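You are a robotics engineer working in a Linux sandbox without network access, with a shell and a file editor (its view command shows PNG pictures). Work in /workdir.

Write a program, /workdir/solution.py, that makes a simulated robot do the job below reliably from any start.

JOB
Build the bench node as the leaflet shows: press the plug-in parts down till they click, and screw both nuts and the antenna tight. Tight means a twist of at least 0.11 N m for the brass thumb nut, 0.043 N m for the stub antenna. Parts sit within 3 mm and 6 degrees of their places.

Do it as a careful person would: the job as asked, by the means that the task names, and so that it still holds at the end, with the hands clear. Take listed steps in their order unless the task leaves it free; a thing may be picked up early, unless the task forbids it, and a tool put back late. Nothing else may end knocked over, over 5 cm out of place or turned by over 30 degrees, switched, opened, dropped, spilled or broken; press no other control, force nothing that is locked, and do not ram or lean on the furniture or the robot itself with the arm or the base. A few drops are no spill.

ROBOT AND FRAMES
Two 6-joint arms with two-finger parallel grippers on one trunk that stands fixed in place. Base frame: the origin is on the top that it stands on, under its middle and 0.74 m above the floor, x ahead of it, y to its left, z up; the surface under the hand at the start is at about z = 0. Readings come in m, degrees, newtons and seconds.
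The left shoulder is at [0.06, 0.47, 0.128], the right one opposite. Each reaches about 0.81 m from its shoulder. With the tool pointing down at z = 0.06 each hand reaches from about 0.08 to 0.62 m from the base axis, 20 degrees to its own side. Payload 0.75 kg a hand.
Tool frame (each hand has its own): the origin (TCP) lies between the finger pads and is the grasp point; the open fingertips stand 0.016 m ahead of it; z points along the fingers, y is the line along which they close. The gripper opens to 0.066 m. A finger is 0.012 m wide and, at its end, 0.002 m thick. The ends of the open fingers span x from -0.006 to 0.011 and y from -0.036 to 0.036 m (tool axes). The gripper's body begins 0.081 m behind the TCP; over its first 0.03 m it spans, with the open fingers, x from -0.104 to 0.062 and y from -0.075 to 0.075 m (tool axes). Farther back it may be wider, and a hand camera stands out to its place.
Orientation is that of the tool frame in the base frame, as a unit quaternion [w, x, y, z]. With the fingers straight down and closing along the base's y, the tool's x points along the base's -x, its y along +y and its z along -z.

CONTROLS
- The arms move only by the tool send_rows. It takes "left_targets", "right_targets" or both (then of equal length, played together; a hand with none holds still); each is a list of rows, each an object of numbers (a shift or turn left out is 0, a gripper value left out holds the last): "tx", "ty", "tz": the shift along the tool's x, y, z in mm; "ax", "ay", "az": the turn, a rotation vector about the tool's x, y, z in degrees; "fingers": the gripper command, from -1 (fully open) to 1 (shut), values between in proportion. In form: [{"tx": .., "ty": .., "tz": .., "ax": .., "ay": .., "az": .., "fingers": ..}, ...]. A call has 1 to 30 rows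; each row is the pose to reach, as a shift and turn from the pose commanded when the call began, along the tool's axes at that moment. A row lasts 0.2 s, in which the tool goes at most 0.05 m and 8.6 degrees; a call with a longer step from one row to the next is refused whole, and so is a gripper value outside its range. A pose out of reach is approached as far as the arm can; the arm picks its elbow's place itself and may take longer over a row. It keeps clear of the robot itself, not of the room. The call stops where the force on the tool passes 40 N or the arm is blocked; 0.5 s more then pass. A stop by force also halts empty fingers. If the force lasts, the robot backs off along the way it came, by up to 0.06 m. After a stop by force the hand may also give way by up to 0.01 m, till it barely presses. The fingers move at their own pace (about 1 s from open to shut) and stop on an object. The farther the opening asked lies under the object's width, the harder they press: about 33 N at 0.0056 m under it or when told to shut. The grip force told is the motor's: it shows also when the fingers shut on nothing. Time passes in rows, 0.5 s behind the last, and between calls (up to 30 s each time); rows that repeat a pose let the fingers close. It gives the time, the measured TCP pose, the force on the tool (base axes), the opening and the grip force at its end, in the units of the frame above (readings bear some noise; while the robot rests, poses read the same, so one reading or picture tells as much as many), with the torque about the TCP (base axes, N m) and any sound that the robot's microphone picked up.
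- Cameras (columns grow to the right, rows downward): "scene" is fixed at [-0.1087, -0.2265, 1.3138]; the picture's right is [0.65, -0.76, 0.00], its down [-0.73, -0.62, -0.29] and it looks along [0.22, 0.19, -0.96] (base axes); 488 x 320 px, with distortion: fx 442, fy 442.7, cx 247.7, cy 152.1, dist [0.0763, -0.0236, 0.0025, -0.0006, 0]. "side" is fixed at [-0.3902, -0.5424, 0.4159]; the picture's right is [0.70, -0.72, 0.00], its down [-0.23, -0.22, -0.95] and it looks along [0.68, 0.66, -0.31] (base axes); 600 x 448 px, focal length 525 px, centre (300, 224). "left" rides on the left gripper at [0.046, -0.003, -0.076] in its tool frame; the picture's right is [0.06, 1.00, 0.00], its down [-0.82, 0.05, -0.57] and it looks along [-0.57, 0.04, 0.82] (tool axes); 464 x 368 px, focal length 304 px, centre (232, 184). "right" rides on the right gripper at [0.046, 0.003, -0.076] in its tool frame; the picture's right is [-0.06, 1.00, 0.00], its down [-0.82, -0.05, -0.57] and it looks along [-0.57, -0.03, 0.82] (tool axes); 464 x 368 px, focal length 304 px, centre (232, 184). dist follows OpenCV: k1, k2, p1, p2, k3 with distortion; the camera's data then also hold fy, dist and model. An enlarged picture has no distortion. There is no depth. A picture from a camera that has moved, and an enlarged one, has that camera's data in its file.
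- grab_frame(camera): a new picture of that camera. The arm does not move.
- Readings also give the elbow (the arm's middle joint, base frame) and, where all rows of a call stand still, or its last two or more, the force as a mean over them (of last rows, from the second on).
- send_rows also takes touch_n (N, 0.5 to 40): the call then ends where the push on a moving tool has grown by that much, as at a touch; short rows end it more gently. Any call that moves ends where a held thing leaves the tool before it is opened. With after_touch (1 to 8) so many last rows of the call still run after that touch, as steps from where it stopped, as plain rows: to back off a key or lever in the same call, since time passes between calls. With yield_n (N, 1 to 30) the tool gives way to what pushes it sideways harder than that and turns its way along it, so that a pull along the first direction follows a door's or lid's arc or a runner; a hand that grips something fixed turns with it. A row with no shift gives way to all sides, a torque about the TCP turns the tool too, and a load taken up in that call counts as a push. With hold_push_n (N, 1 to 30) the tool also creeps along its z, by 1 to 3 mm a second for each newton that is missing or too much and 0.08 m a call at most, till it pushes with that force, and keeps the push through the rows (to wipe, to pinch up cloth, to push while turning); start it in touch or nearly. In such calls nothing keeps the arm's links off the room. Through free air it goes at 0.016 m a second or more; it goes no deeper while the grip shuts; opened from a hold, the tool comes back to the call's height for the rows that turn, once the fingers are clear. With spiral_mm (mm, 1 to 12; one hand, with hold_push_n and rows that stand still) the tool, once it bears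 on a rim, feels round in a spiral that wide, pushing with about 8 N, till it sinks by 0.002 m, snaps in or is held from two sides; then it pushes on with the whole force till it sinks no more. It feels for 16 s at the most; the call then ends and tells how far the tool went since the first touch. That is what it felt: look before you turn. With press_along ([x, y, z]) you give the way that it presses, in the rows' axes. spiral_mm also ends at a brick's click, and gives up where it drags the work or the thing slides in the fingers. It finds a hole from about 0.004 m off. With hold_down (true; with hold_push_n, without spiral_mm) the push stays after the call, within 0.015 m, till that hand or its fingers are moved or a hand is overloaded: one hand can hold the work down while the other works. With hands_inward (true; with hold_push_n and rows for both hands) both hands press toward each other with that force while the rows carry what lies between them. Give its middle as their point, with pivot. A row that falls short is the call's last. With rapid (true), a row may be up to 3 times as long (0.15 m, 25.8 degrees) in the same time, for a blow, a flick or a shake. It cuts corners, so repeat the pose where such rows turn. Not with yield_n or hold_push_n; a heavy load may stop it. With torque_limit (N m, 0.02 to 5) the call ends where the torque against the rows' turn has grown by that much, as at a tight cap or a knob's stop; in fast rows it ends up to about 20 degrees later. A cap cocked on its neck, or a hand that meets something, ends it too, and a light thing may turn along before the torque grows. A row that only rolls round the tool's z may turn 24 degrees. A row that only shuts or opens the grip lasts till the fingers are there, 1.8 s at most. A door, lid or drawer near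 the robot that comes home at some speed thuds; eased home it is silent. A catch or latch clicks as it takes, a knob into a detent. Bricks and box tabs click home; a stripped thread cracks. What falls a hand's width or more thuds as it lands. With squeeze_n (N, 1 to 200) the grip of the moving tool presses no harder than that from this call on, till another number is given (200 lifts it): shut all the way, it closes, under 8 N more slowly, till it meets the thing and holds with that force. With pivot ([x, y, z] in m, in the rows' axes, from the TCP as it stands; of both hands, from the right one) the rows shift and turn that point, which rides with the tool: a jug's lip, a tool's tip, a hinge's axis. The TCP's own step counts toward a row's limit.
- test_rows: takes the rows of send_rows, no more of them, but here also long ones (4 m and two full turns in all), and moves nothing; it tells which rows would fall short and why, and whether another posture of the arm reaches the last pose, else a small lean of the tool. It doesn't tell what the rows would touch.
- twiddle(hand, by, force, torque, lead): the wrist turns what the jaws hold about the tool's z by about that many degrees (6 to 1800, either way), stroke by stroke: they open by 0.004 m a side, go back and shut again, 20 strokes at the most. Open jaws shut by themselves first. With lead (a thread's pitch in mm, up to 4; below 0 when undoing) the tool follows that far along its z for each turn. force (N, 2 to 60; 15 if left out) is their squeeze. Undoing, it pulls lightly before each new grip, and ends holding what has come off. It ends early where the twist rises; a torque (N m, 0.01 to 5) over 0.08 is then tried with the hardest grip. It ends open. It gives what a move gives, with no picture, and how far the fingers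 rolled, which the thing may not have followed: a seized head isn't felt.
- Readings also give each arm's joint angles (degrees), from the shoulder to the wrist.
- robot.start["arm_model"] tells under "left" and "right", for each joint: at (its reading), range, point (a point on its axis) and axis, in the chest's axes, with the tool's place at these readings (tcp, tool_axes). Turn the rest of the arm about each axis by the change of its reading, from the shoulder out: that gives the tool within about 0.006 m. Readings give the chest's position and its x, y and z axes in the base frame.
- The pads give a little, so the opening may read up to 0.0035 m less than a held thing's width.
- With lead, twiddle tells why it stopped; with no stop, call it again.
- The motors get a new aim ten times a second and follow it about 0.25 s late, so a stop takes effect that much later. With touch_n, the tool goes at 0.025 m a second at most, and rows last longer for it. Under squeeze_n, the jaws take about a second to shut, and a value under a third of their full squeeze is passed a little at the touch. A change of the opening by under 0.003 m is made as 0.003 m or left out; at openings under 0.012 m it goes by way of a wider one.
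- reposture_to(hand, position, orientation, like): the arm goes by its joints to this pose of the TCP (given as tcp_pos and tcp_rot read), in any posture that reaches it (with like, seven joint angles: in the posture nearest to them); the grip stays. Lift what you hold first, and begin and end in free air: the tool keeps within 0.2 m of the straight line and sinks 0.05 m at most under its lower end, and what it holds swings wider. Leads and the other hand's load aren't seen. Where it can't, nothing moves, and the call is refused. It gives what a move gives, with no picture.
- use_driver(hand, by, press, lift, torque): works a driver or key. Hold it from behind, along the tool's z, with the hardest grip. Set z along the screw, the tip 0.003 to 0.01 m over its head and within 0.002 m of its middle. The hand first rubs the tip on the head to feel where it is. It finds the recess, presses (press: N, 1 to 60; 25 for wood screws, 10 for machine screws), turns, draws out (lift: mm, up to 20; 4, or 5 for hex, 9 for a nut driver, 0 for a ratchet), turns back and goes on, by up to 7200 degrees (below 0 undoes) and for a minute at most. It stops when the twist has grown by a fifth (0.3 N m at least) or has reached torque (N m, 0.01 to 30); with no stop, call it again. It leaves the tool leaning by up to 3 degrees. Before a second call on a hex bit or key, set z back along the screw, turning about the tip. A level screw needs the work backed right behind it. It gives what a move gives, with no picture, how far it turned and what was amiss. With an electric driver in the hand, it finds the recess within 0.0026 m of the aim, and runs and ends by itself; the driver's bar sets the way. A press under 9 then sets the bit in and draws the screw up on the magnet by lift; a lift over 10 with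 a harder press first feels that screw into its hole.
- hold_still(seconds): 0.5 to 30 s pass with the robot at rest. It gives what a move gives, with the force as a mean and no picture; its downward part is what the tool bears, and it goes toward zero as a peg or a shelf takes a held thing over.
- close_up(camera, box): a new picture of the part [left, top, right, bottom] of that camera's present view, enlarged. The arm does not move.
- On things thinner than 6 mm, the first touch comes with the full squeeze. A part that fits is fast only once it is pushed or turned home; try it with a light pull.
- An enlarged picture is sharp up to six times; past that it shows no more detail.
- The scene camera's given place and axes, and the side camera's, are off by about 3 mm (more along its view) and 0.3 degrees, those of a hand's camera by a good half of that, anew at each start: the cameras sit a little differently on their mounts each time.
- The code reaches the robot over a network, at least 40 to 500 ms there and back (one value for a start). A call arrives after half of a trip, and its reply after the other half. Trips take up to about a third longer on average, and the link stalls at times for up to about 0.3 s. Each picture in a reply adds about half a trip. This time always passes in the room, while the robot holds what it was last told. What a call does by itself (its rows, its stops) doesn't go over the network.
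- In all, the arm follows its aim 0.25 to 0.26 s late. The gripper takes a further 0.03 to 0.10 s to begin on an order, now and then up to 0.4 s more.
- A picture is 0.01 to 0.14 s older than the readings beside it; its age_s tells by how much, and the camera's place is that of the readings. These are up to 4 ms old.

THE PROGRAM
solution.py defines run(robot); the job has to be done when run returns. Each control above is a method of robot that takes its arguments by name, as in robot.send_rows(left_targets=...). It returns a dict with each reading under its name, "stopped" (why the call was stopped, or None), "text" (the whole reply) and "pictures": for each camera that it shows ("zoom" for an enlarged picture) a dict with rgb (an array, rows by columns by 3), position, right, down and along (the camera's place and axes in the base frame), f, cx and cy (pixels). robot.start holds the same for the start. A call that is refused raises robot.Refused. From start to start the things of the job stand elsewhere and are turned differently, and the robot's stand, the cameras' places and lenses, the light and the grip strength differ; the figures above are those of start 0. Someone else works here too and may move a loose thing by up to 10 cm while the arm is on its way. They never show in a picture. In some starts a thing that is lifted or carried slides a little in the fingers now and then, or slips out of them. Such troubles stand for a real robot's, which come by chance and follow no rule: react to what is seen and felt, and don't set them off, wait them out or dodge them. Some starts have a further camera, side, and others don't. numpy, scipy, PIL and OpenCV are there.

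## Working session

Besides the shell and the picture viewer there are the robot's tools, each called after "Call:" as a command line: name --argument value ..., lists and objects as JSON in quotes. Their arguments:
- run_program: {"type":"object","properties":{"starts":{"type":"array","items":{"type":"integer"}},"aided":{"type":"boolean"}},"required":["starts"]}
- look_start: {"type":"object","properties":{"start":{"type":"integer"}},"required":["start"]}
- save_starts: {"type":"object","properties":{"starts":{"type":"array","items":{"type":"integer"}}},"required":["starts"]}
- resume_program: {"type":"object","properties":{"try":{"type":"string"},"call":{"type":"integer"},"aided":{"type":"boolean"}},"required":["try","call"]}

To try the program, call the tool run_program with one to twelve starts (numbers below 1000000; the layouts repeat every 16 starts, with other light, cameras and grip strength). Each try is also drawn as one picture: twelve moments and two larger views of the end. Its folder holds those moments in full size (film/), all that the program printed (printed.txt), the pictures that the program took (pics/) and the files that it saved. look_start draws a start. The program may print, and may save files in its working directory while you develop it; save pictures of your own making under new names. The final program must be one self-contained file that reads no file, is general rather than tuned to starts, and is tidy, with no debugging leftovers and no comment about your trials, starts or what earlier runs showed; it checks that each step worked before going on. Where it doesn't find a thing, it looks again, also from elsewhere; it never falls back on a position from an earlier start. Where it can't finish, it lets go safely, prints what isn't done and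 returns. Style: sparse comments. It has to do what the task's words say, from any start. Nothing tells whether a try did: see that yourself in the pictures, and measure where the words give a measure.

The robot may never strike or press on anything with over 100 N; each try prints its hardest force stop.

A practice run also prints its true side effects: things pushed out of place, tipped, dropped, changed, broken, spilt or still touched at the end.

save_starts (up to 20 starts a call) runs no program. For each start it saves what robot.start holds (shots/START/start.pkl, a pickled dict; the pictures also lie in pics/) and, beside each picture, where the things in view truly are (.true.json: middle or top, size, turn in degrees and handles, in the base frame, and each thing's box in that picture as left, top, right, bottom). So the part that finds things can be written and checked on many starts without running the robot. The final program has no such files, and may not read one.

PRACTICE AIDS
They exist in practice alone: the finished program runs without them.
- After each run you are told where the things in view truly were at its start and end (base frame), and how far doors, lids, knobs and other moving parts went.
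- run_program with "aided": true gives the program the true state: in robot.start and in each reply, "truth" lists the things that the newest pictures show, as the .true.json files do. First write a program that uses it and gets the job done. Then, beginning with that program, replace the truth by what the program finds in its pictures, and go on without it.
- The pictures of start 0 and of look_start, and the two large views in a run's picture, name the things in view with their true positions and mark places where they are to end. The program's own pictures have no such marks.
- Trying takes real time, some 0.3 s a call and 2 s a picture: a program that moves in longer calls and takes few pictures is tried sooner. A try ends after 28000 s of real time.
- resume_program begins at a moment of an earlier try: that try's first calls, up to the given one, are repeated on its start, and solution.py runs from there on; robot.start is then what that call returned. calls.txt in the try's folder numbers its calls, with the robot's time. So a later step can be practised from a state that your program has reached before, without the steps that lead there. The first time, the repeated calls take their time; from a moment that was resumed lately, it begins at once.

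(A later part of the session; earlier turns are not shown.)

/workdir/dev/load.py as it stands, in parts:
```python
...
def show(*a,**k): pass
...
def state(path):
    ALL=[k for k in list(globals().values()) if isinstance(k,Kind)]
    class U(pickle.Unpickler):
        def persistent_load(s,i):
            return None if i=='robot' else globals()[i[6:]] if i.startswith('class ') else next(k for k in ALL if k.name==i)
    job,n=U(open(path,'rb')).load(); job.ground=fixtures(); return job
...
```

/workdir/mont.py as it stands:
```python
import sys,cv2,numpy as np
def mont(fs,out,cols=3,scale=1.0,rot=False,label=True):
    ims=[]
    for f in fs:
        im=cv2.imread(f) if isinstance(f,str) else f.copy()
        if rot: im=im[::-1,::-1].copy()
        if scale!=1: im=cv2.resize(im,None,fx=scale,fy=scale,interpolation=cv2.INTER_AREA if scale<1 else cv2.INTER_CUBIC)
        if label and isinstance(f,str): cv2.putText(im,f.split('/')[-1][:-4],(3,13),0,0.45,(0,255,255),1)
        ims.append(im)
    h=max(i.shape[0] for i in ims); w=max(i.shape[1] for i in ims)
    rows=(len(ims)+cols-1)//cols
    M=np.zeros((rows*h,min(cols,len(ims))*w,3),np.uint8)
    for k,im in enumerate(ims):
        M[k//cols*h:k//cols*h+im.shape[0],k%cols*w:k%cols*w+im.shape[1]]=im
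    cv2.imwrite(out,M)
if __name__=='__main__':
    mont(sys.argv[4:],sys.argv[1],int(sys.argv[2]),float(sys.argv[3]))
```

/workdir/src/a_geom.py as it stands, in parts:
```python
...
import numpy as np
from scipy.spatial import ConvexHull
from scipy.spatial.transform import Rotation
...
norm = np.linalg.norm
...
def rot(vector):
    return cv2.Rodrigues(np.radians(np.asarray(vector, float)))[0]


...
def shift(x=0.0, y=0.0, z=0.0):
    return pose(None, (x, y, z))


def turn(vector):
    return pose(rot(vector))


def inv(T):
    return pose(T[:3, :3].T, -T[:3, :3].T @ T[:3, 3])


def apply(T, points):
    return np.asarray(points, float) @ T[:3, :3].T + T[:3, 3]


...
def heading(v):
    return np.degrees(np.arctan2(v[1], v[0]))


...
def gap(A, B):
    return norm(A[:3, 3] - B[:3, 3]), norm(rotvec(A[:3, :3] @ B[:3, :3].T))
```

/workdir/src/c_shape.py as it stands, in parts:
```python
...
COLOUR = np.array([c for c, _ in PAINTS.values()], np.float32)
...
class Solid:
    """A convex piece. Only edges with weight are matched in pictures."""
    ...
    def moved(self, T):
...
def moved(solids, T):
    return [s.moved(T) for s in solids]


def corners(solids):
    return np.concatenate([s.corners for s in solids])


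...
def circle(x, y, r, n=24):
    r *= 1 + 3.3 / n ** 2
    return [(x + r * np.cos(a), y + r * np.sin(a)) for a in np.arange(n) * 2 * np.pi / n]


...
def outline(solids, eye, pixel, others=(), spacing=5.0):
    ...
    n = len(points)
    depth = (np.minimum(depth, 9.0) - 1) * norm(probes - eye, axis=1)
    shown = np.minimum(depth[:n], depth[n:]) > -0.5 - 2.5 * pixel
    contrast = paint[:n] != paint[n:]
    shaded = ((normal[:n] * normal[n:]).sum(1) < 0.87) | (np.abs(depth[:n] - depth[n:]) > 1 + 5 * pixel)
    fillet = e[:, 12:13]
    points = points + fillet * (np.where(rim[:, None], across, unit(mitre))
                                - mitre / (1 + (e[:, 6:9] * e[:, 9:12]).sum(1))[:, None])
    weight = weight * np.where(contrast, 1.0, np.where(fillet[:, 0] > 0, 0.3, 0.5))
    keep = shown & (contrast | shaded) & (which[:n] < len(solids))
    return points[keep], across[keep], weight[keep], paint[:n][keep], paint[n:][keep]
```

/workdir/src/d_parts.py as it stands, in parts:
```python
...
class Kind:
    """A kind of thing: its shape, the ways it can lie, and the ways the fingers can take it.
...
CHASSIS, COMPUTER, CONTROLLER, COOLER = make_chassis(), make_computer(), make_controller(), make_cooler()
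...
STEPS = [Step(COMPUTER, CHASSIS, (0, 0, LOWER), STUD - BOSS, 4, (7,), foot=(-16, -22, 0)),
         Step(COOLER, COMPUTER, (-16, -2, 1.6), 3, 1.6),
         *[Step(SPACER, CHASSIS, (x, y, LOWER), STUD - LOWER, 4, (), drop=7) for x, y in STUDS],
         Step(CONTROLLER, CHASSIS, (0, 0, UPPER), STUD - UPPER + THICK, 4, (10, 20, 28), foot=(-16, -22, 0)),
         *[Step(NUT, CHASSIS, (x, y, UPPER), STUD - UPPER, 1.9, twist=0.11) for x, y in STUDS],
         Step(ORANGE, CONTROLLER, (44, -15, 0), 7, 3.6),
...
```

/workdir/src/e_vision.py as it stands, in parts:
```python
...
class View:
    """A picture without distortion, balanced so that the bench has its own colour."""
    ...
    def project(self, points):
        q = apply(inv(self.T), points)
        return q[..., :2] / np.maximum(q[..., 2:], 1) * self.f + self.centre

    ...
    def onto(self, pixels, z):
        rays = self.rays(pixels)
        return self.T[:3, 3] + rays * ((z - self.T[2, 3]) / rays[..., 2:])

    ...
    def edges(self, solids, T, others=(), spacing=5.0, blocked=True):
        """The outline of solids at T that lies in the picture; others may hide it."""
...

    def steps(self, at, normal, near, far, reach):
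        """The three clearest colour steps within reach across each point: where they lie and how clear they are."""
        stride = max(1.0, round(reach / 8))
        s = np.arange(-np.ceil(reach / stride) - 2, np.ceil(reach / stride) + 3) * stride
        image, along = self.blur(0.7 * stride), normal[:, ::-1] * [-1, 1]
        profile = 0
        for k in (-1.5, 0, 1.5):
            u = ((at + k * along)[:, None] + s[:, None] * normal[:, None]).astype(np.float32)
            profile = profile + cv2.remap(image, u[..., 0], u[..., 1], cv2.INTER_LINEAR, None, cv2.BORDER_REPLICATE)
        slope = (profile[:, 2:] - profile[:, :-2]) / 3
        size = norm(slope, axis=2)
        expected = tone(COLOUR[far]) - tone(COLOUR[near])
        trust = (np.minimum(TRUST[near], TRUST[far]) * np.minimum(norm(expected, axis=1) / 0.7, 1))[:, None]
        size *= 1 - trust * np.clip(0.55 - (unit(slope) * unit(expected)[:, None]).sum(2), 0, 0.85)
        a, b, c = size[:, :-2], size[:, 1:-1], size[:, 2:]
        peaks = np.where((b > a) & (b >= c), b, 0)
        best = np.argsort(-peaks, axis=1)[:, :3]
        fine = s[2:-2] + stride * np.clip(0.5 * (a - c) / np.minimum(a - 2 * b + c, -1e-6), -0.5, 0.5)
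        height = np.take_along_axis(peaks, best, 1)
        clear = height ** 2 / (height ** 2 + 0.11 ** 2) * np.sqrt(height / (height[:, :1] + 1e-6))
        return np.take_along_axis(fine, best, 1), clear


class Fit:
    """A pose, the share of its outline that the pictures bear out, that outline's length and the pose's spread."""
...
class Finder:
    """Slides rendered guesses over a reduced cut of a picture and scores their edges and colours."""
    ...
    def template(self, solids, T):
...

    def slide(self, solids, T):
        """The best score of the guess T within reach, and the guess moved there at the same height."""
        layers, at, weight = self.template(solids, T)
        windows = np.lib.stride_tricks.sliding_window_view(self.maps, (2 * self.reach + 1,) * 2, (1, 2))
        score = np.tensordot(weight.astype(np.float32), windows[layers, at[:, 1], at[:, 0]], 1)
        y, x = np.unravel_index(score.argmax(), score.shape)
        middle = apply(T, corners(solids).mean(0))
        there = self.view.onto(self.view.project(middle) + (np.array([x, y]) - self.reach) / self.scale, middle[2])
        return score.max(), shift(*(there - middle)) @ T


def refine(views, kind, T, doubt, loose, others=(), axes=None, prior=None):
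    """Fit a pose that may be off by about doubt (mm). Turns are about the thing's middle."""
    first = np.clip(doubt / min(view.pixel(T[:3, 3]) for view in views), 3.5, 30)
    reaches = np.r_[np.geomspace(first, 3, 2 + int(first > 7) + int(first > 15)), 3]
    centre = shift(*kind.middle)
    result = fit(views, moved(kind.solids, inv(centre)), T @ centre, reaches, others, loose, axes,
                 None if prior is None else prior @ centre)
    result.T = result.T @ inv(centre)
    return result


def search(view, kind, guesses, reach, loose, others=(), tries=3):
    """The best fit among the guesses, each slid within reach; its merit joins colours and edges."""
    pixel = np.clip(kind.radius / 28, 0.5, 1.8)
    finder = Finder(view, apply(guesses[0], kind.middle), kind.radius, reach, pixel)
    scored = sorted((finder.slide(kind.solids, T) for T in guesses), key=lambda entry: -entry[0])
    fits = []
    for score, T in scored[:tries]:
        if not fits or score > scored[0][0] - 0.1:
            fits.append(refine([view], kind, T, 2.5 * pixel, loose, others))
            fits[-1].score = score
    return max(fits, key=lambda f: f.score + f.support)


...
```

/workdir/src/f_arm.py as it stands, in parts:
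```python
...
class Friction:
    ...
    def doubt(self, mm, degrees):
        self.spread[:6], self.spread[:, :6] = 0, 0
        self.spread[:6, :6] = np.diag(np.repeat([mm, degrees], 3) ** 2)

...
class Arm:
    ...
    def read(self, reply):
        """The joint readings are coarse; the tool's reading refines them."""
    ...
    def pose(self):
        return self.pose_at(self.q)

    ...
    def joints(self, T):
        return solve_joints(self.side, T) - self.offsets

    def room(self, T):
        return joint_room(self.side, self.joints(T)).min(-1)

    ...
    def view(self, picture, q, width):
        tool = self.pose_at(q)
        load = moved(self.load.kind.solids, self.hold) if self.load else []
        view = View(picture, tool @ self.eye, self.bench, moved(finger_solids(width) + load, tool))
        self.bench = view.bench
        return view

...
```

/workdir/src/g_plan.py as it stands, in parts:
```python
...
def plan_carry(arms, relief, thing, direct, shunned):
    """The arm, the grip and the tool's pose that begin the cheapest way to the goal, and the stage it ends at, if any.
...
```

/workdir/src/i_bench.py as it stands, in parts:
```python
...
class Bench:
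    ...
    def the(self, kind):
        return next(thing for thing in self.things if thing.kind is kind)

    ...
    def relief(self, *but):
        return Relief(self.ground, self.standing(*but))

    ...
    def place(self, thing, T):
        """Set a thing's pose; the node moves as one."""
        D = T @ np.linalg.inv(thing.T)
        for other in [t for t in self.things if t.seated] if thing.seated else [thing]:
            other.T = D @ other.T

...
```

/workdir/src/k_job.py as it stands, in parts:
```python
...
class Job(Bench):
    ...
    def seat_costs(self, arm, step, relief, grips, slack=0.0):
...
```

View /tmp/o.png

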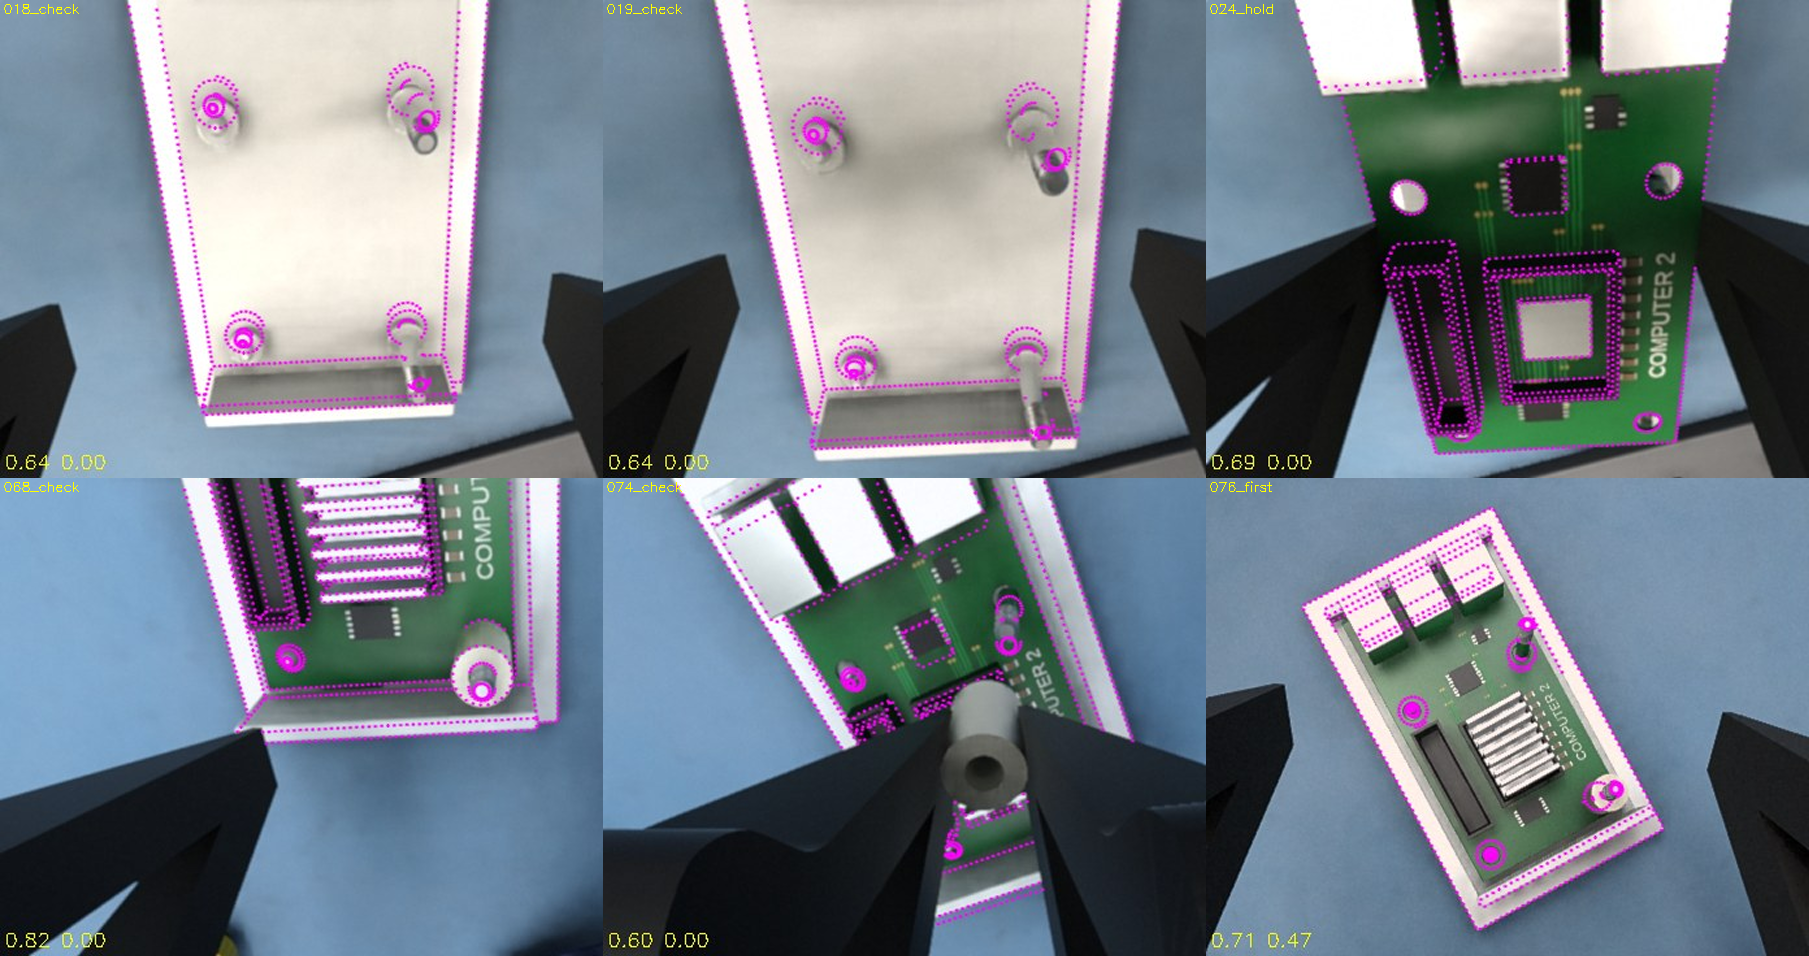

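```bash
cd /workdir && ls runs/021_start*/nodes/*.pkl | wc -l && python3 - <<'E'
import re
p='src/e_vision.py'; s=open(p).read()
old=s[s.index('    def slide(self, solids, T):'):s.index('def refine(')]
new='''    def slide(self, solids, T, count):
        """The best places for the guess T within reach and at the same height, with their scores."""
        layers, at, weight = self.template(solids, T)
        windows = np.lib.stride_tricks.sliding_window_view(self.maps, (2 * self.reach + 1,) * 2, (1, 2))
        score = np.tensordot(weight.astype(np.float32), windows[layers, at[:, 1], at[:, 0]], 1)
        peaks = np.argwhere(score >= cv2.dilate(score, np.ones((5, 5))))
        peaks = peaks[np.argsort(-score[tuple(peaks.T)])[:count]]
        middle = apply(T, corners(solids).mean(0))
        places = self.view.onto(self.view.project(middle) + (peaks[:, ::-1] - self.reach) / self.scale, middle[2])
        return [(score[y, x], shift(*(place - middle)) @ T) for (y, x), place in zip(peaks, places)]


'''
s=s.replace(old,new)
old=s[s.index('def search('):]
new='''def search(view, kind, guesses, reach, loose, others=(), tries=3, pixel=None):
    """The best fit among the guesses, each slid within reach; its merit joins colours and edges."""
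    pixel = pixel or np.clip(kind.radius / 28, 0.5, 1.8)
    finder = Finder(view, apply(guesses[0], kind.middle), kind.radius, reach, pixel)
    scored = sorted((place for T in guesses for place in finder.slide(kind.solids, T, tries)), key=lambda place: -place[0])
    fits = []
    for score, T in scored[:tries]:
        if not fits or score > scored[0][0] - 0.1:
            fits.append(refine([view], kind, T, 2.5 * pixel, loose, others))
            fits[-1].score = score
    return max(fits, key=lambda f: f.score + f.support)


def locate(view, kind, T, doubt, loose, others, prior):
    """Fit a thing whose place is known within doubt. Close edges mislead, so several starts are tried."""
    fits = [refine([view], kind, T, min(doubt, 3), loose, others, prior=prior)]
    if doubt > 3 or fits[0].support < 0.8:
        finder = Finder(view, apply(T, kind.middle), kind.radius, doubt, max(0.5, doubt / 20))
        guesses = [T @ turn(Z * a) for a in ((0, -1.5, 1.5) if kind.radius > 40 else (0,))]
        scored = sorted((place for guess in guesses for place in finder.slide(kind.solids, guess, 3)), key=lambda place: -place[0])
        tried = [fits[0].T]
        for score, start in scored:
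            if len(fits) < 4 and score > scored[0][0] - 0.08 and all(gap(start, other)[0] > 1.5 for other in tried):
                fits.append(refine([view], kind, start, 1.2, loose, others, prior=prior))
                tried += [start, fits[-1].T]
    found = max(fits, key=lambda f: f.support)
    show(view, kind, found, "check", others, T)  #D
    return found
'''
s=s.replace(old,new)
open(p,'w').write(s)
E
cat > dev/nodebench.py <<'E'
exec(open('/workdir/dev/load.py').read())
import sys,time
from multiprocessing import Pool
KINDS={k.name:k for k in list(globals().values()) if isinstance(k,Kind)}
def load(f):
    d=pickle.load(open(f,'rb'))
    v=View(dict(d,rgb=cv2.imdecode(d['png'],1)),d['T'],d['bench'],[Solid(c,'finger',weight=0) for c in d['blockers']])
    C=d['things'][0][1]
    node=Kind('node','metal',moved([s for n,T in d['things'] for s in moved(KINDS[n].solids,T)],inv(C)))
    return v,node,C,d
def one(f):
    cv2.setNumThreads(1)
    v,node,C,d=load(f); rng=np.random.default_rng(1); res=[]
    level=pose(rot(Z*heading(C[:3,0])),(*C[:2,3],0)); t=time.process_time()
    for n in range(4):
        D=shift(*(rng.uniform(-5,5,2)*(n>0)))@C@turn(Z*rng.uniform(-1.5,1.5)*(n>0))
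        r=locate(v,node,D,9,(9,9,.8,.3,.3,4.5),(),pose(rot(Z*heading(D[:3,0])),(*D[:2,3],0))); res.append(r)
    best=max(res,key=lambda r:r.support)
    P=[[-45,-22,40],[44,13,40]]
    return f,len(d['things']),best.support,best.length,[(round(r.support,2),round(norm(apply(r.T,P)-apply(best.T,P),axis=1).max(),1)) for r in res],(time.process_time()-t)/4
if __name__=='__main__':
    fs=sorted(glob.glob(sys.argv[1]))[::int(sys.argv[2])]
    with Pool(2) as p: R=p.map(one,fs)
    bad=0
    for f,n,s,l,rs,t in R:
        w=sum(x[1]>1.2 for x in rs); bad+=w
        if w or s<.68: print(f[10:],n,round(s,2),int(l),[(float(a),float(b)) for a,b in rs])
    print(len(R),'bad',bad,'of',4*len(R),'time',np.mean([r[-1] for r in R]), 'support pct',np.percentile([r[2] for r in R],[5,25,50,75]))
E
OMP_NUM_THREADS=1 OPENBLAS_NUM_THREADS=1 timeout 570 python3 dev/nodebench.py 'runs/021_start*/nodes/*.pkl' 2
```

```text
284
tart1/nodes/026.pkl 1 0.87 202 [(0.87, 0.0), (0.64, 8.3), (0.66, 2.1), (0.67, 2.1)]
tart1/nodes/042.pkl 2 0.71 768 [(0.71, 0.0), (0.52, 1.6), (0.71, 0.0), (0.6, 1.0)]
tart1/nodes/084.pkl 5 0.83 1105 [(0.83, 0.0), (0.83, 0.0), (0.83, 0.0), (0.68, 1.7)]
tart10/nodes/026.pkl 1 0.92 221 [(0.92, 0.0), (0.9, 0.4), (0.92, 0.0), (0.75, 2.3)]
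tart10/nodes/040.pkl 3 0.82 1377 [(0.82, 0.0), (0.67, 1.4), (0.82, 0.0), (0.71, 1.5)]
tart10/nodes/048.pkl 3 0.8 620 [(0.8, 0.0), (0.66, 1.4), (0.69, 1.4), (0.8, 0.0)]
tart10/nodes/052.pkl 3 0.79 431 [(0.79, 0.0), (0.79, 0.0), (0.78, 0.1), (0.62, 1.3)]
tart10/nodes/069.pkl 5 0.87 1112 [(0.87, 0.0), (0.87, 0.0), (0.72, 1.7), (0.87, 0.0)]
tart10/nodes/078.pkl 6 0.9 844 [(0.71, 1.5), (0.74, 1.3), (0.9, 0.0), (0.64, 3.9)]
tart10/nodes/095.pkl 6 0.75 754 [(0.74, 0.6), (0.68, 1.5), (0.75, 0.7), (0.75, 0.0)]
tart10/nodes/099.pkl 6 0.75 789 [(0.75, 0.0), (0.75, 0.0), (0.74, 0.0), (0.62, 1.5)]
tart10/nodes/103.pkl 6 0.76 785 [(0.75, 0.2), (0.68, 1.4), (0.75, 0.2), (0.76, 0.0)]
tart10/nodes/107.pkl 6 0.28 657 [(0.25, 7.5), (0.27, 5.9), (0.26, 2.4), (0.28, 0.0)]
tart11/nodes/062.pkl 3 0.82 673 [(0.82, 0.0), (0.82, 0.0), (0.82, 0.0), (0.71, 1.6)]
tart11/nodes/065.pkl 4 0.82 696 [(0.82, 0.0), (0.82, 0.0), (0.82, 0.0), (0.62, 1.5)]
tart11/nodes/092.pkl 5 0.86 1212 [(0.86, 0.0), (0.86, 0.0), (0.65, 1.5), (0.86, 0.0)]
tart11/nodes/123.pkl 6 0.88 421 [(0.68, 1.6), (0.88, 0.0), (0.88, 0.0), (0.88, 0.0)]
tart11/nodes/131.pkl 6 0.88 376 [(0.88, 0.0), (0.88, 0.0), (0.88, 0.0), (0.67, 1.6)]
tart11/nodes/155.pkl 7 0.9 661 [(0.9, 0.0), (0.61, 2.3), (0.9, 0.0), (0.64, 1.6)]
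tart11/nodes/162.pkl 7 0.88 676 [(0.88, 0.0), (0.85, 0.2), (0.72, 1.6), (0.88, 0.0)]
tart11/nodes/166.pkl 7 0.85 694 [(0.85, 0.0), (0.71, 1.4), (0.62, 2.1), (0.72, 0.7)]
tart12/nodes/026.pkl 1 0.55 604 [(0.54, 0.3), (0.55, 0.0), (0.54, 0.4), (0.5, 2.6)]
tart12/nodes/032.pkl 1 0.55 604 [(0.55, 0.2), (0.55, 0.0), (0.54, 0.3), (0.5, 3.1)]
tart12/nodes/042.pkl 1 0.67 172 [(0.66, 0.3), (0.66, 1.9), (0.67, 0.0), (0.67, 1.2)]
tart12/nodes/046.pkl 1 0.0 0 [(0.0, 0.0), (0.0, 5.0), (0.0, 3.5), (0.0, 5.4)]
tart12/nodes/051.pkl 2 0.56 564 [(0.42, 5.3), (0.38, 10.6), (0.56, 0.0), (0.52, 4.4)]
tart12/nodes/065.pkl 2 0.57 299 [(0.57, 0.0), (0.49, 2.9), (0.53, 2.1), (0.47, 3.0)]
tart12/nodes/071.pkl 2 0.57 307 [(0.57, 0.0), (0.46, 1.6), (0.49, 2.7), (0.41, 3.6)]
tart12/nodes/077.pkl 2 0.55 308 [(0.55, 0.0), (0.46, 1.6), (0.46, 1.6), (0.53, 1.0)]
tart12/nodes/083.pkl 2 0.54 317 [(0.54, 0.1), (0.48, 2.3), (0.44, 1.8), (0.54, 0.0)]
tart12/nodes/092.pkl 3 0.56 371 [(0.56, 0.0), (0.51, 1.9), (0.51, 2.0), (0.54, 2.8)]
tart14/nodes/031.pkl 1 0.64 278 [(0.64, 0.0), (0.44, 2.5), (0.44, 2.6), (0.4, 9.8)]
tart14/nodes/083.pkl 5 0.93 81 [(0.93, 0.0), (0.66, 5.4), (0.64, 3.6), (0.66, 4.2)]
tart14/nodes/116.pkl 6 0.89 472 [(0.88, 0.0), (0.89, 0.0), (0.77, 1.3), (0.89, 0.0)]
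tart14/nodes/135.pkl 7 0.79 815 [(0.79, 0.0), (0.79, 0.0), (0.57, 2.4), (0.7, 0.3)]
tart14/nodes/139.pkl 7 0.81 791 [(0.81, 0.0), (0.56, 1.2), (0.66, 1.9), (0.68, 0.6)]
tart2/nodes/042.pkl 2 0.7 562 [(0.7, 0.0), (0.45, 2.4), (0.49, 1.6), (0.69, 0.2)]
tart2/nodes/046.pkl 2 0.68 578 [(0.67, 0.1), (0.56, 1.7), (0.68, 0.0), (0.68, 0.1)]
tart2/nodes/090.pkl 5 0.76 74 [(0.76, 0.0), (0.67, 3.6), (0.17, 3.8), (0.66, 3.2)]
tart2/nodes/106.pkl 6 0.7 517 [(0.7, 0.0), (0.68, 0.3), (0.58, 1.2), (0.44, 5.4)]
tart2/nodes/109.pkl 6 0.72 459 [(0.47, 2.1), (0.44, 2.5), (0.43, 7.2), (0.72, 0.0)]
tart2/nodes/137.pkl 7 0.83 629 [(0.83, 0.0), (0.83, 0.0), (0.64, 1.4), (0.83, 0.0)]
tart2/nodes/141.pkl 7 0.82 637 [(0.82, 0.0), (0.67, 1.3), (0.68, 0.9), (0.82, 0.0)]
tart2/nodes/146.pkl 7 0.23 554 [(0.2, 5.8), (0.23, 4.3), (0.23, 0.0), (0.17, 8.9)]
tart3/nodes/045.pkl 2 0.66 564 [(0.66, 0.0), (0.66, 0.2), (0.65, 0.1), (0.66, 0.0)]
tart3/nodes/049.pkl 2 0.65 595 [(0.64, 0.0), (0.55, 0.7), (0.63, 0.1), (0.65, 0.0)]
tart5/nodes/026.pkl 1 0.92 192 [(0.92, 0.0), (0.92, 0.0), (0.92, 0.0), (0.78, 7.1)]
tart5/nodes/040.pkl 3 0.86 1390 [(0.86, 0.0), (0.86, 0.0), (0.42, 3.6), (0.86, 0.1)]
tart5/nodes/048.pkl 3 0.79 734 [(0.78, 0.0), (0.79, 0.0), (0.66, 1.5), (0.78, 0.0)]
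tart5/nodes/063.pkl 4 0.8 866 [(0.8, 0.0), (0.79, 0.2), (0.79, 0.0), (0.59, 4.0)]
tart5/nodes/067.pkl 4 0.64 771 [(0.64, 1.5), (0.64, 0.0), (0.61, 0.9), (0.56, 3.8)]
tart5/nodes/070.pkl 5 0.81 1441 [(0.81, 0.0), (0.81, 0.0), (0.81, 0.0), (0.71, 1.8)]
tart5/nodes/081.pkl 5 0.7 125 [(0.7, 0.0), (0.66, 0.1), (0.66, 3.0), (0.67, 0.1)]
tart5/nodes/093.pkl 6 0.67 496 [(0.66, 1.5), (0.64, 1.4), (0.67, 0.0), (0.49, 1.6)]
tart5/nodes/117.pkl 7 0.73 626 [(0.72, 0.2), (0.43, 4.4), (0.73, 0.0), (0.72, 0.3)]
142 bad 89 of 568 time 0.47833259702992964 support pct [0.56 0.76 0.81 0.85]
```

```bash
cd /workdir && python3 - <<'E'
p='src/e_vision.py'; s=open(p).read()
old=s[s.index('def locate('):]
new='''def hops(view, kind, T, others):
    """Small level shifts and turns of a pose, the best first, that would put more of its outline on edges."""
    points, at, normal, weight, near, far = view.edges(kind.solids, T, others)
    if len(points) < 8:
        return []
    P, pixel = apply(T, points), view.pixel(apply(T, kind.middle))
    offsets, clear = view.steps(at, normal, near, far, 3 / pixel, 6)
    middle = P.mean(0)
    spin = np.cross(Z, P - middle)
    arm = np.sqrt(np.square(spin).sum(1).mean())
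    J = np.array([((view.project(P + 0.1 * way) - at) * normal).sum(1) * 10 for way in (X, Y, spin / arm)])
    grid = np.stack(np.meshgrid(*(np.arange(-n, n + 1) * 0.3 for n in (9, 9, 5)), indexing="ij"), -1)
    ticks = np.arange(-5, 5, 0.05)
    profile = (clear[:, None] / (1 + ((ticks[:, None] - offsets[:, None] * pixel) / (0.25 + pixel)) ** 4)).max(2)
    score = profile[np.arange(len(P)), np.clip((grid @ J * pixel + 5) / 0.05, 0, len(ticks) - 1).astype(int)] @ weight
    peaks = (score >= maximum_filter(score, 3)) & (score > 0.85 * score.max())
    return [shift(*middle + (x, y, 0)) @ turn(Z * np.degrees(a / arm)) @ shift(*-middle) @ T
            for x, y, a in grid[peaks][np.argsort(-score[peaks])[:3]] if norm((x, y, a)) > 0.5]


def locate(view, kind, T, doubt, loose, others, prior):
    """Fit a thing whose place is known within doubt. Close edges mislead, so several starts are tried."""
    def best(starts, reach):
        return max((refine([view], kind, start, reach, loose, others, prior=prior) for start in starts),
                   key=lambda f: f.support, default=Fit(T))

    found = best([T], min(doubt, 3))
    if doubt > 3 or found.support < 0.7:
        finder = Finder(view, apply(T, kind.middle), kind.radius, doubt, max(0.6, doubt / 15))
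        slid = sorted(finder.slide(kind.solids, T, 3), key=lambda place: -place[0])
        found = max(found, best([start for score, start in slid if score > slid[0][0] - 0.06], 1.5), key=lambda f: f.support)
    for _ in range(3):
        other = best(hops(view, kind, found.T, others), 0.7)
        if other.support < found.support + 0.005:
            break
        found = other
    show(view, kind, found, "check", others, T)  #D
    return found
'''
s=s.replace(old,new)
s=s.replace('def steps(self, at, normal, near, far, reach):\n        """The three clearest','def steps(self, at, normal, near, far, reach, count=3):\n        """The clearest')
s=s.replace("stride = max(1.0, round(reach / 8))","stride = max(1.0, round(reach / (2.7 * count)))").replace("best = np.argsort(-peaks, axis=1)[:, :3]","best = np.argsort(-peaks, axis=1)[:, :count]")
open(p,'w').write(s)
p='src/a_geom.py'; s=open(p).read()
s=s.replace("from scipy.spatial import ConvexHull","from scipy.ndimage import maximum_filter\nfrom scipy.spatial import ConvexHull")
open(p,'w').write(s)
p='dev/nodebench.py'; s=open(p).read()
s=s.replace("fs=sorted(glob.glob(sys.argv[1]))[::int(sys.argv[2])]","fs=[f for f in sorted(glob.glob(sys.argv[1]))[::int(sys.argv[2])] if '021_start12' not in f]")
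open(p,'w').write(s)
E
OMP_NUM_THREADS=1 OPENBLAS_NUM_THREADS=1 timeout 570 python3 dev/nodebench.py 'runs/021_start*/nodes/*.pkl' 2
```

```text
tart1/nodes/058.pkl 3 0.84 743 [(0.84, 0.0), (0.84, 0.0), (0.84, 0.0), (0.69, 3.8)]
tart1/nodes/062.pkl 3 0.8 721 [(0.8, 0.0), (0.68, 3.7), (0.8, 0.0), (0.69, 3.8)]
tart10/nodes/107.pkl 6 0.34 532 [(0.3, 12.5), (0.34, 2.8), (0.34, 0.0), (0.3, 11.9)]
tart14/nodes/031.pkl 1 0.65 309 [(0.64, 0.3), (0.65, 0.0), (0.63, 0.5), (0.63, 0.5)]
tart14/nodes/083.pkl 5 0.93 78 [(0.93, 0.0), (0.68, 3.8), (0.71, 8.1), (0.18, 6.0)]
tart14/nodes/101.pkl 6 0.83 536 [(0.83, 0.0), (0.82, 0.4), (0.82, 0.4), (0.77, 1.6)]
tart2/nodes/038.pkl 2 0.71 638 [(0.71, 0.0), (0.71, 0.0), (0.71, 0.0), (0.63, 1.8)]
tart2/nodes/046.pkl 2 0.68 587 [(0.67, 0.1), (0.53, 1.7), (0.67, 0.2), (0.68, 0.0)]
tart2/nodes/109.pkl 6 0.73 447 [(0.72, 0.5), (0.73, 0.0), (0.49, 4.9), (0.52, 5.1)]
tart2/nodes/146.pkl 7 0.25 582 [(0.23, 12.3), (0.24, 7.3), (0.25, 0.0), (0.17, 12.4)]
tart3/nodes/045.pkl 2 0.66 561 [(0.66, 0.0), (0.65, 0.1), (0.66, 0.1), (0.66, 0.0)]
tart3/nodes/049.pkl 2 0.65 596 [(0.65, 0.0), (0.64, 0.1), (0.62, 0.6), (0.65, 0.0)]
tart5/nodes/067.pkl 4 0.68 764 [(0.68, 0.0), (0.66, 0.2), (0.6, 2.3), (0.68, 0.1)]
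tart5/nodes/081.pkl 5 0.7 127 [(0.7, 0.0), (0.65, 0.4), (0.7, 1.9), (0.65, 3.0)]
132 bad 20 of 528 time 0.4365763453314394 support pct [0.69 0.79 0.82 0.85]
```

```bash
cd /workdir && python3 - <<'E'
p='src/e_vision.py'; s=open(p).read()
s=s.replace("3 / pixel, 6)","4.5 / pixel, 8)").replace("for n in (9, 9, 5)","for n in (14, 14, 5)").replace("np.arange(-5, 5, 0.05)","np.arange(-6, 6, 0.05)").replace("* pixel + 5) / 0.05","* pixel + 6) / 0.05")
open(p,'w').write(s)
E
OMP_NUM_THREADS=1 OPENBLAS_NUM_THREADS=1 timeout 570 python3 dev/nodebench.py 'runs/021_start*/nodes/*.pkl' 1 | grep -v -E " 0\.[23][0-9]? [0-9]+ \["
cat > /tmp/v.py <<'E'
import sys
a=sys.argv[1:]; __name__='x'
exec(open('/workdir/dev/nodebench.py').read())
for i,f in enumerate(a):
    v,node,C,d=load(f); r=locate(v,node,C,9,(9,9,.8,.3,.3,4.5),(),pose(rot(Z*heading(C[:3,0])),(*C[:2,3],0)))
    im=np.ascontiguousarray(v.rgb[...,::-1]).astype(np.uint8); im=cv2.resize(im,None,fx=1.35,fy=1.35)
    for u in v.edges(node.solids,r.T,(),5)[1]: cv2.circle(im,(int(((u[0]+.5)*1.35-.5)*16),int(((u[1]+.5)*1.35-.5)*16)),12,(255,0,255),-1,cv2.LINE_AA,4)
    cv2.putText(im,f'{r.support:.2f} {f[9:]}',(3,480),0,.5,(0,255,255)); cv2.imwrite(f'/tmp/n{i}.png',im)
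E
python3 /tmp/v.py runs/021_start3/nodes/045.pkl runs/021_start6/nodes/018.pkl runs/021_start14/nodes/031.pkl runs/021_start5/nodes/067.pkl runs/021_start2/nodes/046.pkl runs/021_start3/nodes/074.pkl; python3 mont.py /tmp/o.png 3 1 /tmp/n[0-5].png
```

```text
tart10/nodes/027.pkl 2 0.84 1158 [(0.84, 0.0), (0.84, 0.0), (0.73, 2.0), (0.84, 0.0)]
tart11/nodes/033.pkl 1 0.93 193 [(0.92, 0.2), (0.93, 0.0), (0.83, 10.3), (0.92, 0.2)]
tart11/nodes/099.pkl 5 0.92 75 [(0.92, 0.0), (0.92, 0.0), (0.92, 0.0), (0.84, 4.4)]
tart13/nodes/039.pkl 1 0.0 0 [(0.0, 0.0), (0.0, 5.0), (0.0, 3.5), (0.0, 5.4)]
tart14/nodes/031.pkl 1 0.65 309 [(0.64, 0.3), (0.65, 0.0), (0.63, 0.5), (0.63, 0.5)]
tart14/nodes/083.pkl 5 0.93 78 [(0.93, 0.0), (0.66, 3.5), (0.71, 8.1), (0.93, 0.0)]
tart14/nodes/099.pkl 6 0.83 605 [(0.82, 0.1), (0.83, 0.0), (0.83, 0.0), (0.74, 1.6)]
tart14/nodes/101.pkl 6 0.83 536 [(0.83, 0.0), (0.82, 0.4), (0.82, 0.4), (0.77, 1.6)]
tart14/nodes/137.pkl 7 0.81 815 [(0.81, 0.0), (0.81, 0.0), (0.81, 0.0), (0.43, 6.4)]
tart2/nodes/038.pkl 2 0.71 638 [(0.71, 0.0), (0.71, 0.0), (0.71, 0.0), (0.63, 1.8)]
tart2/nodes/044.pkl 2 0.66 563 [(0.65, 0.0), (0.6, 0.7), (0.65, 0.0), (0.66, 0.0)]
tart2/nodes/090.pkl 5 0.76 74 [(0.76, 0.0), (0.75, 0.0), (0.75, 0.0), (0.74, 3.3)]
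tart2/nodes/108.pkl 6 0.68 493 [(0.68, 0.0), (0.51, 4.0), (0.68, 0.3), (0.46, 5.9)]
tart2/nodes/109.pkl 6 0.73 447 [(0.72, 0.5), (0.73, 0.0), (0.49, 4.9), (0.52, 5.1)]
tart3/nodes/045.pkl 2 0.66 561 [(0.66, 0.0), (0.65, 0.1), (0.66, 0.1), (0.66, 0.0)]
tart3/nodes/047.pkl 2 0.63 555 [(0.63, 0.1), (0.61, 0.1), (0.63, 0.0), (0.62, 0.2)]
tart3/nodes/049.pkl 2 0.65 596 [(0.65, 0.0), (0.64, 0.1), (0.62, 0.6), (0.65, 0.0)]
tart5/nodes/039.pkl 2 0.66 543 [(0.66, 1.1), (0.65, 0.1), (0.66, 0.0), (0.66, 1.0)]
tart5/nodes/081.pkl 5 0.7 127 [(0.7, 0.0), (0.65, 0.4), (0.7, 1.9), (0.65, 3.0)]
264 bad 30 of 1056 time 0.5500067478276515 support pct [0.68 0.77 0.82 0.85]
```

View /tmp/o.png

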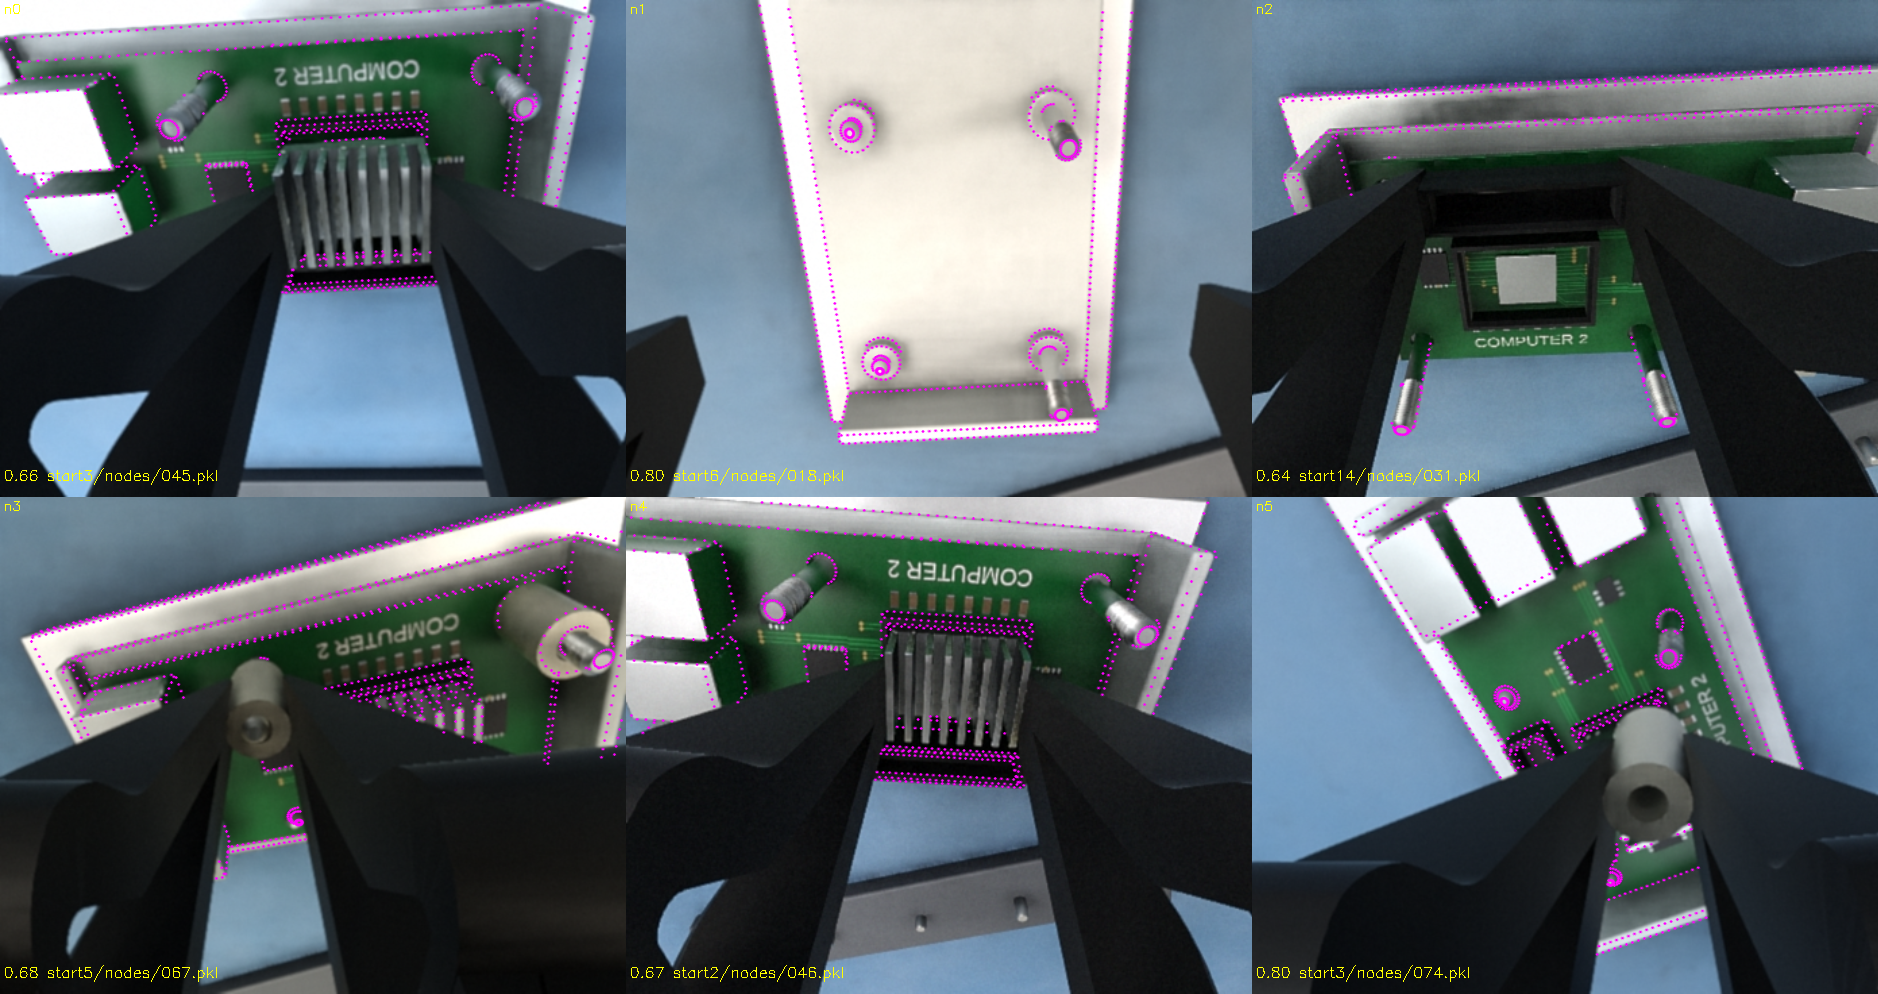

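```bash
cd /workdir && python3 - <<'E'
p='src/c_shape.py'; s=open(p).read()
s=s.replace("""    weight = weight * np.where(contrast, 1.0, np.where(fillet[:, 0] > 0, 0.3, 0.5))
""","""    dark = np.maximum(COLOUR[paint[:n]], COLOUR[paint[n:]]).max(1) < 50
    weight = weight * np.where(dark, 0.2, np.where(contrast, 1.0, np.where(fillet[:, 0] > 0, 0.3, 0.5)))
""")
open(p,'w').write(s)
E
cat > /tmp/r.py <<'E'
exec(open('/workdir/dev/load.py').read())
job=state('runs/021_start8/state_0.pkl')
step=STEPS[0]; thing=job.the(COMPUTER); relief=job.relief(thing)
ends=[job.seat_costs(a,step,relief,step.kind.grips) for a in job.arms]
arm,grip,tool,stage=plan_carry(job.arms,relief,thing,np.array([c.min(1) for c,_ in ends]),[])
costs,tools=(t[step.kind.grips.index(grip)] for t in ends[job.arms.index(arm)])
for h in (0,25,42,55,70,90): 
    T=shift(z=h)@tools[costs.argmin()]; print(h,arm.joints(T),arm.room(T))
print(arm.q,arm.pose[:3,3],[c.min() for c,_ in ends])
E
python3 /tmp/r.py
```

```text
0 [ -73.77   56.18   37.4     0.43   82.7  -162.11] 2.2284675415165793
25 [ -73.77   55.97   33.02    0.43   87.28 -162.1 ] 2.2284675415165793
42 [ -73.77   56.51   28.73    0.43   91.04 -162.1 ] 2.2284675415165793
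55 [ -73.77   57.66   23.96    0.43   94.65 -162.09] 2.2284675415165793
70 [-73.77    nan    nan    nan    nan    nan] -99.0
90 [-73.77    nan    nan    nan    nan    nan] -99.0
[ -7.72 -22.7  118.16   0.16  80.98  10.18] [298.69 440.11 201.24] [np.float64(0.12190758360677134), np.float64(0.6570366658295067)]
```

```bash
cd /workdir && for s in 1 2 5 10 11 14; do echo "== $s"; awk '/===== nut/{exit} 1' runs/021_start$s/log.txt | grep -E "=====|heard|push |after| end |hover|lowered" | sed 's/^\[\([0-9]*\) [0-9]*s c[0-9]*\]//' | sed 's/ d \[/ [/; s/reply send_rows//' | awk '/hover/{n++;next} /=====/{printf "\n%s:",$2; n=0; next} /lowered/{printf " pecks %d low %s |",n,$0; next} /push/{gsub(/[][]/," "); printf " %sN z%s F%s;",$2,$5,$8; next} /after/{gsub(/[][]/," "); printf " after z %s", $(NF-3); next} /heard/{printf " *%s*",$2; next}' | sed 's/lowered//; s/\] \[[^]]*\]/]/'; echo; done | cut -c1-230
```

```text
== 1

computer: pecks 1 low   [-0.31 -0.16  0.5 ] | 7N z0.51 F6.; after z -0.07
cooler: pecks 1 low   [ 0.8  -0.78  1.28] | 8N z0.99 F5.19; 14N z0.56 F11.42; *snap* 20N z-0.83 F19.09; after z -0.11
spacer: pecks 1 low   [ 0.19 -0.08  6.86] | after z -0.27
spacer: pecks 1 low   [ 0.45 -0.5   7.04] | after z 1.35
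controller: pecks 1 low   [ 1.02  0.56 -0.47] | 10N z-0.75 F7.92; 20N z-1.94 F18.79; 28N z-2.06 F28.13; after z 0.01
== 2

computer: pecks 1 low   [-0.45  0.12  0.05] | 7N z0.04 F10.11; after z -0.16
cooler: pecks 2 low   [-0.49  0.46  1.08] | 8N z0.87 F10.5; 14N z0.5 F14.4; *snap* 20N z-0.15 F19.97; after z 0.7
spacer: pecks 1 low   [-0.4  -0.07  8.45] | after z 4.29
spacer: pecks 1 low   [-0.44  0.46  8.22] | after z -2.36
controller: pecks 2 low   [0.51 0.27 0.32] | 10N z-0.01 F8.48; 20N z-0.15 F18.15; 28N z-0.17 F27.34; after z -0.07
== 5

computer: pecks 1 low   [-0.69 -0.29  0.58] | 7N z0.66 F6.22; after z -0.1
cooler: pecks 1 low   [ 0.24 -0.26  0.46] | 8N z0.07 F10.68; 14N z0.12 F14.55; *snap* 20N z-0.88 F16.65; after z -0.11
spacer: pecks 2 low   [0.74 0.69 8.1 ] | after z -0.64
spacer: pecks 1 low   [0.25 0.32 7.62] | after z 3.11
controller: pecks 4 low   [1.34 0.06 4.02] | 10N z2.6 F2.59; 20N z0.53 F18.41; 28N z0.54 F23.47; after z -0.02
== 10

computer: pecks 1 low   [-0.13  0.54  0.57] | 7N z0.47 F9.51; after z 0.25
cooler: pecks 1 low   [ 0.73 -0.42  0.13] | 8N z-0.08 F11.33; 14N z-0.23 F14.31; *snap* 20N z-1.41 F21.32; after z -0.2
spacer: pecks 1 low   [-0.16 -0.25  8.58] | after z 0.64
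spacer: pecks 1 low   [-0.42  0.38  7.22] | after z 1.24
controller: pecks 1 low   [-0.05  0.97  1.04] | 10N z-0.39 F3.4; 20N z-1.32 F12.36; 28N z-1.44 F28.04; after z -0.24
== 11

computer: pecks 1 low   [-0.   0.1  0.7] | 7N z0.72 F6.33; after z 0.34
cooler: pecks 1 low   [-0.81 -0.61  1.2 ] | 8N z0.9 F9.81; *snap* 14N z-0.28 F15.59; after z 0.18
spacer: pecks 1 low   [-0.07 -0.37  7.4 ] | after z 1.33
spacer: pecks 4 low   [-0.91 -0.23  6.62] | after z 1.15
controller: pecks 1 low   [ 0.41 -1.31  2.57] | 10N z0.46 F3.22; 20N z-0.8 F19.11; 28N z-1.15 F28.16; after z 0.07
== 14

computer: pecks 1 low   [-0.57 -0.15  0.99] | 7N z0.63 F6.8; after z -0.1
cooler: pecks 1 low   [-0.14 -0.66  1.06] | 8N z1.06 F8.04; 14N z1.11 F15.27; *snap* 20N z-0.1 F17.94; after z 1.11
spacer: pecks 2 low   [-0.49 -0.27  7.89] | after z -0.11
spacer: pecks 1 low   [ 0.39 -0.39  7.35] | after z 2.98
controller: pecks 1 low   [-0.34  0.13  1.79] | 10N z-0.9 F9.14; 20N z-1.1 F19.18; 28N z-1.04 F26.45; after z -0.28
```

```bash
cd /workdir && ls pics | head -50; ls runs | head -40 | tr '\n' ' '; ls runs/001*/pics | head -30
```

```text
002_start0 003_start0 004_start0 005_start0 005_start1 005_start2 005_start3 006_start11 006_start14 006_start2 006_start8 007_start0 008_start0 008_start2 009_start0 010_start1 011_start1 011_start5 012_start1 012_start5 013_start1 013_start5 014_start1 014_start5 015_start1 016_start1 016_start2 016_start5 016_start8 017_start5 018_start1 018_start5 018_start8 019_start0 019_start1 019_start10 019_start14 019_start2 019_start3 019_start4 ls: cannot access 'runs/001*/pics': No such file or directory
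```

```bash
cd /workdir && for d in runs/00[2-4]*; do echo $d $(ls $d | tr '\n' ' '); ls $d/pics | tr '\n' ' ' | cut -c1-400; echo; done; ls /tmp/*.png | head -40 | tr '\n' ' '
```

```text
runs/002_start0 calls.txt film film.png pics printed.txt solution.py
000_left.json 000_left.png 000_right.json 000_right.png 000_scene.json 000_scene.png 000_side.json 000_side.png 001_zoom.json 001_zoom.png 002_zoom.json 002_zoom.png 003_zoom.json 003_zoom.png 004_zoom.json 004_zoom.png 005_zoom.json 005_zoom.png 006_zoom.json 006_zoom.png 

runs/003_start0 calls.txt film film.png pics printed.txt solution.py
000_left.json 000_left.png 000_right.json 000_right.png 000_scene.json 000_scene.png 000_side.json 000_side.png 003_right.json 003_right.png 006_side.json 006_side.png 007_zoom.json 007_zoom.png 008_zoom.json 008_zoom.png 009_zoom.json 009_zoom.png 010_zoom.json 010_zoom.png 011_zoom.json 011_zoom.png 012_zoom.json 012_zoom.png 013_scene.json 013_scene.png 014_zoom.json 014_zoom.png 015_zoom.json 

runs/004_start0 calls.txt film film.png pics printed.txt solution.py
000_left.json 000_left.png 000_right.json 000_right.png 000_scene.json 000_scene.png 000_side.json 000_side.png 003_zoom.json 003_zoom.png 004_zoom.json 004_zoom.png 005_zoom.json 005_zoom.png 012_zoom.json 012_zoom.png 018_zoom.json 018_zoom.png 024_zoom.json 024_zoom.png 030_zoom.json 030_zoom.png 036_zoom.json 036_zoom.png 042_zoom.json 042_zoom.png 048_zoom.json 048_zoom.png 054_zoom.json 054_

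/tmp/a.png /tmp/brass.png /tmp/chip.png /tmp/clip-in.png /tmp/computer.png /tmp/controller.png /tmp/four-pole.png /tmp/m.png /tmp/m2.png /tmp/n0.png /tmp/n1.png /tmp/n2.png /tmp/n3.png /tmp/n4.png /tmp/n5.png /tmp/node.png /tmp/nylon.png /tmp/o.png /tmp/radio.png /tmp/stub.png /tmp/three-pole.png 
```

```bash
cd /workdir && python3 mont.py /tmp/o.png 6 0.6 runs/003_start0/pics/0*_zoom.png
```

```text
(no output)
```

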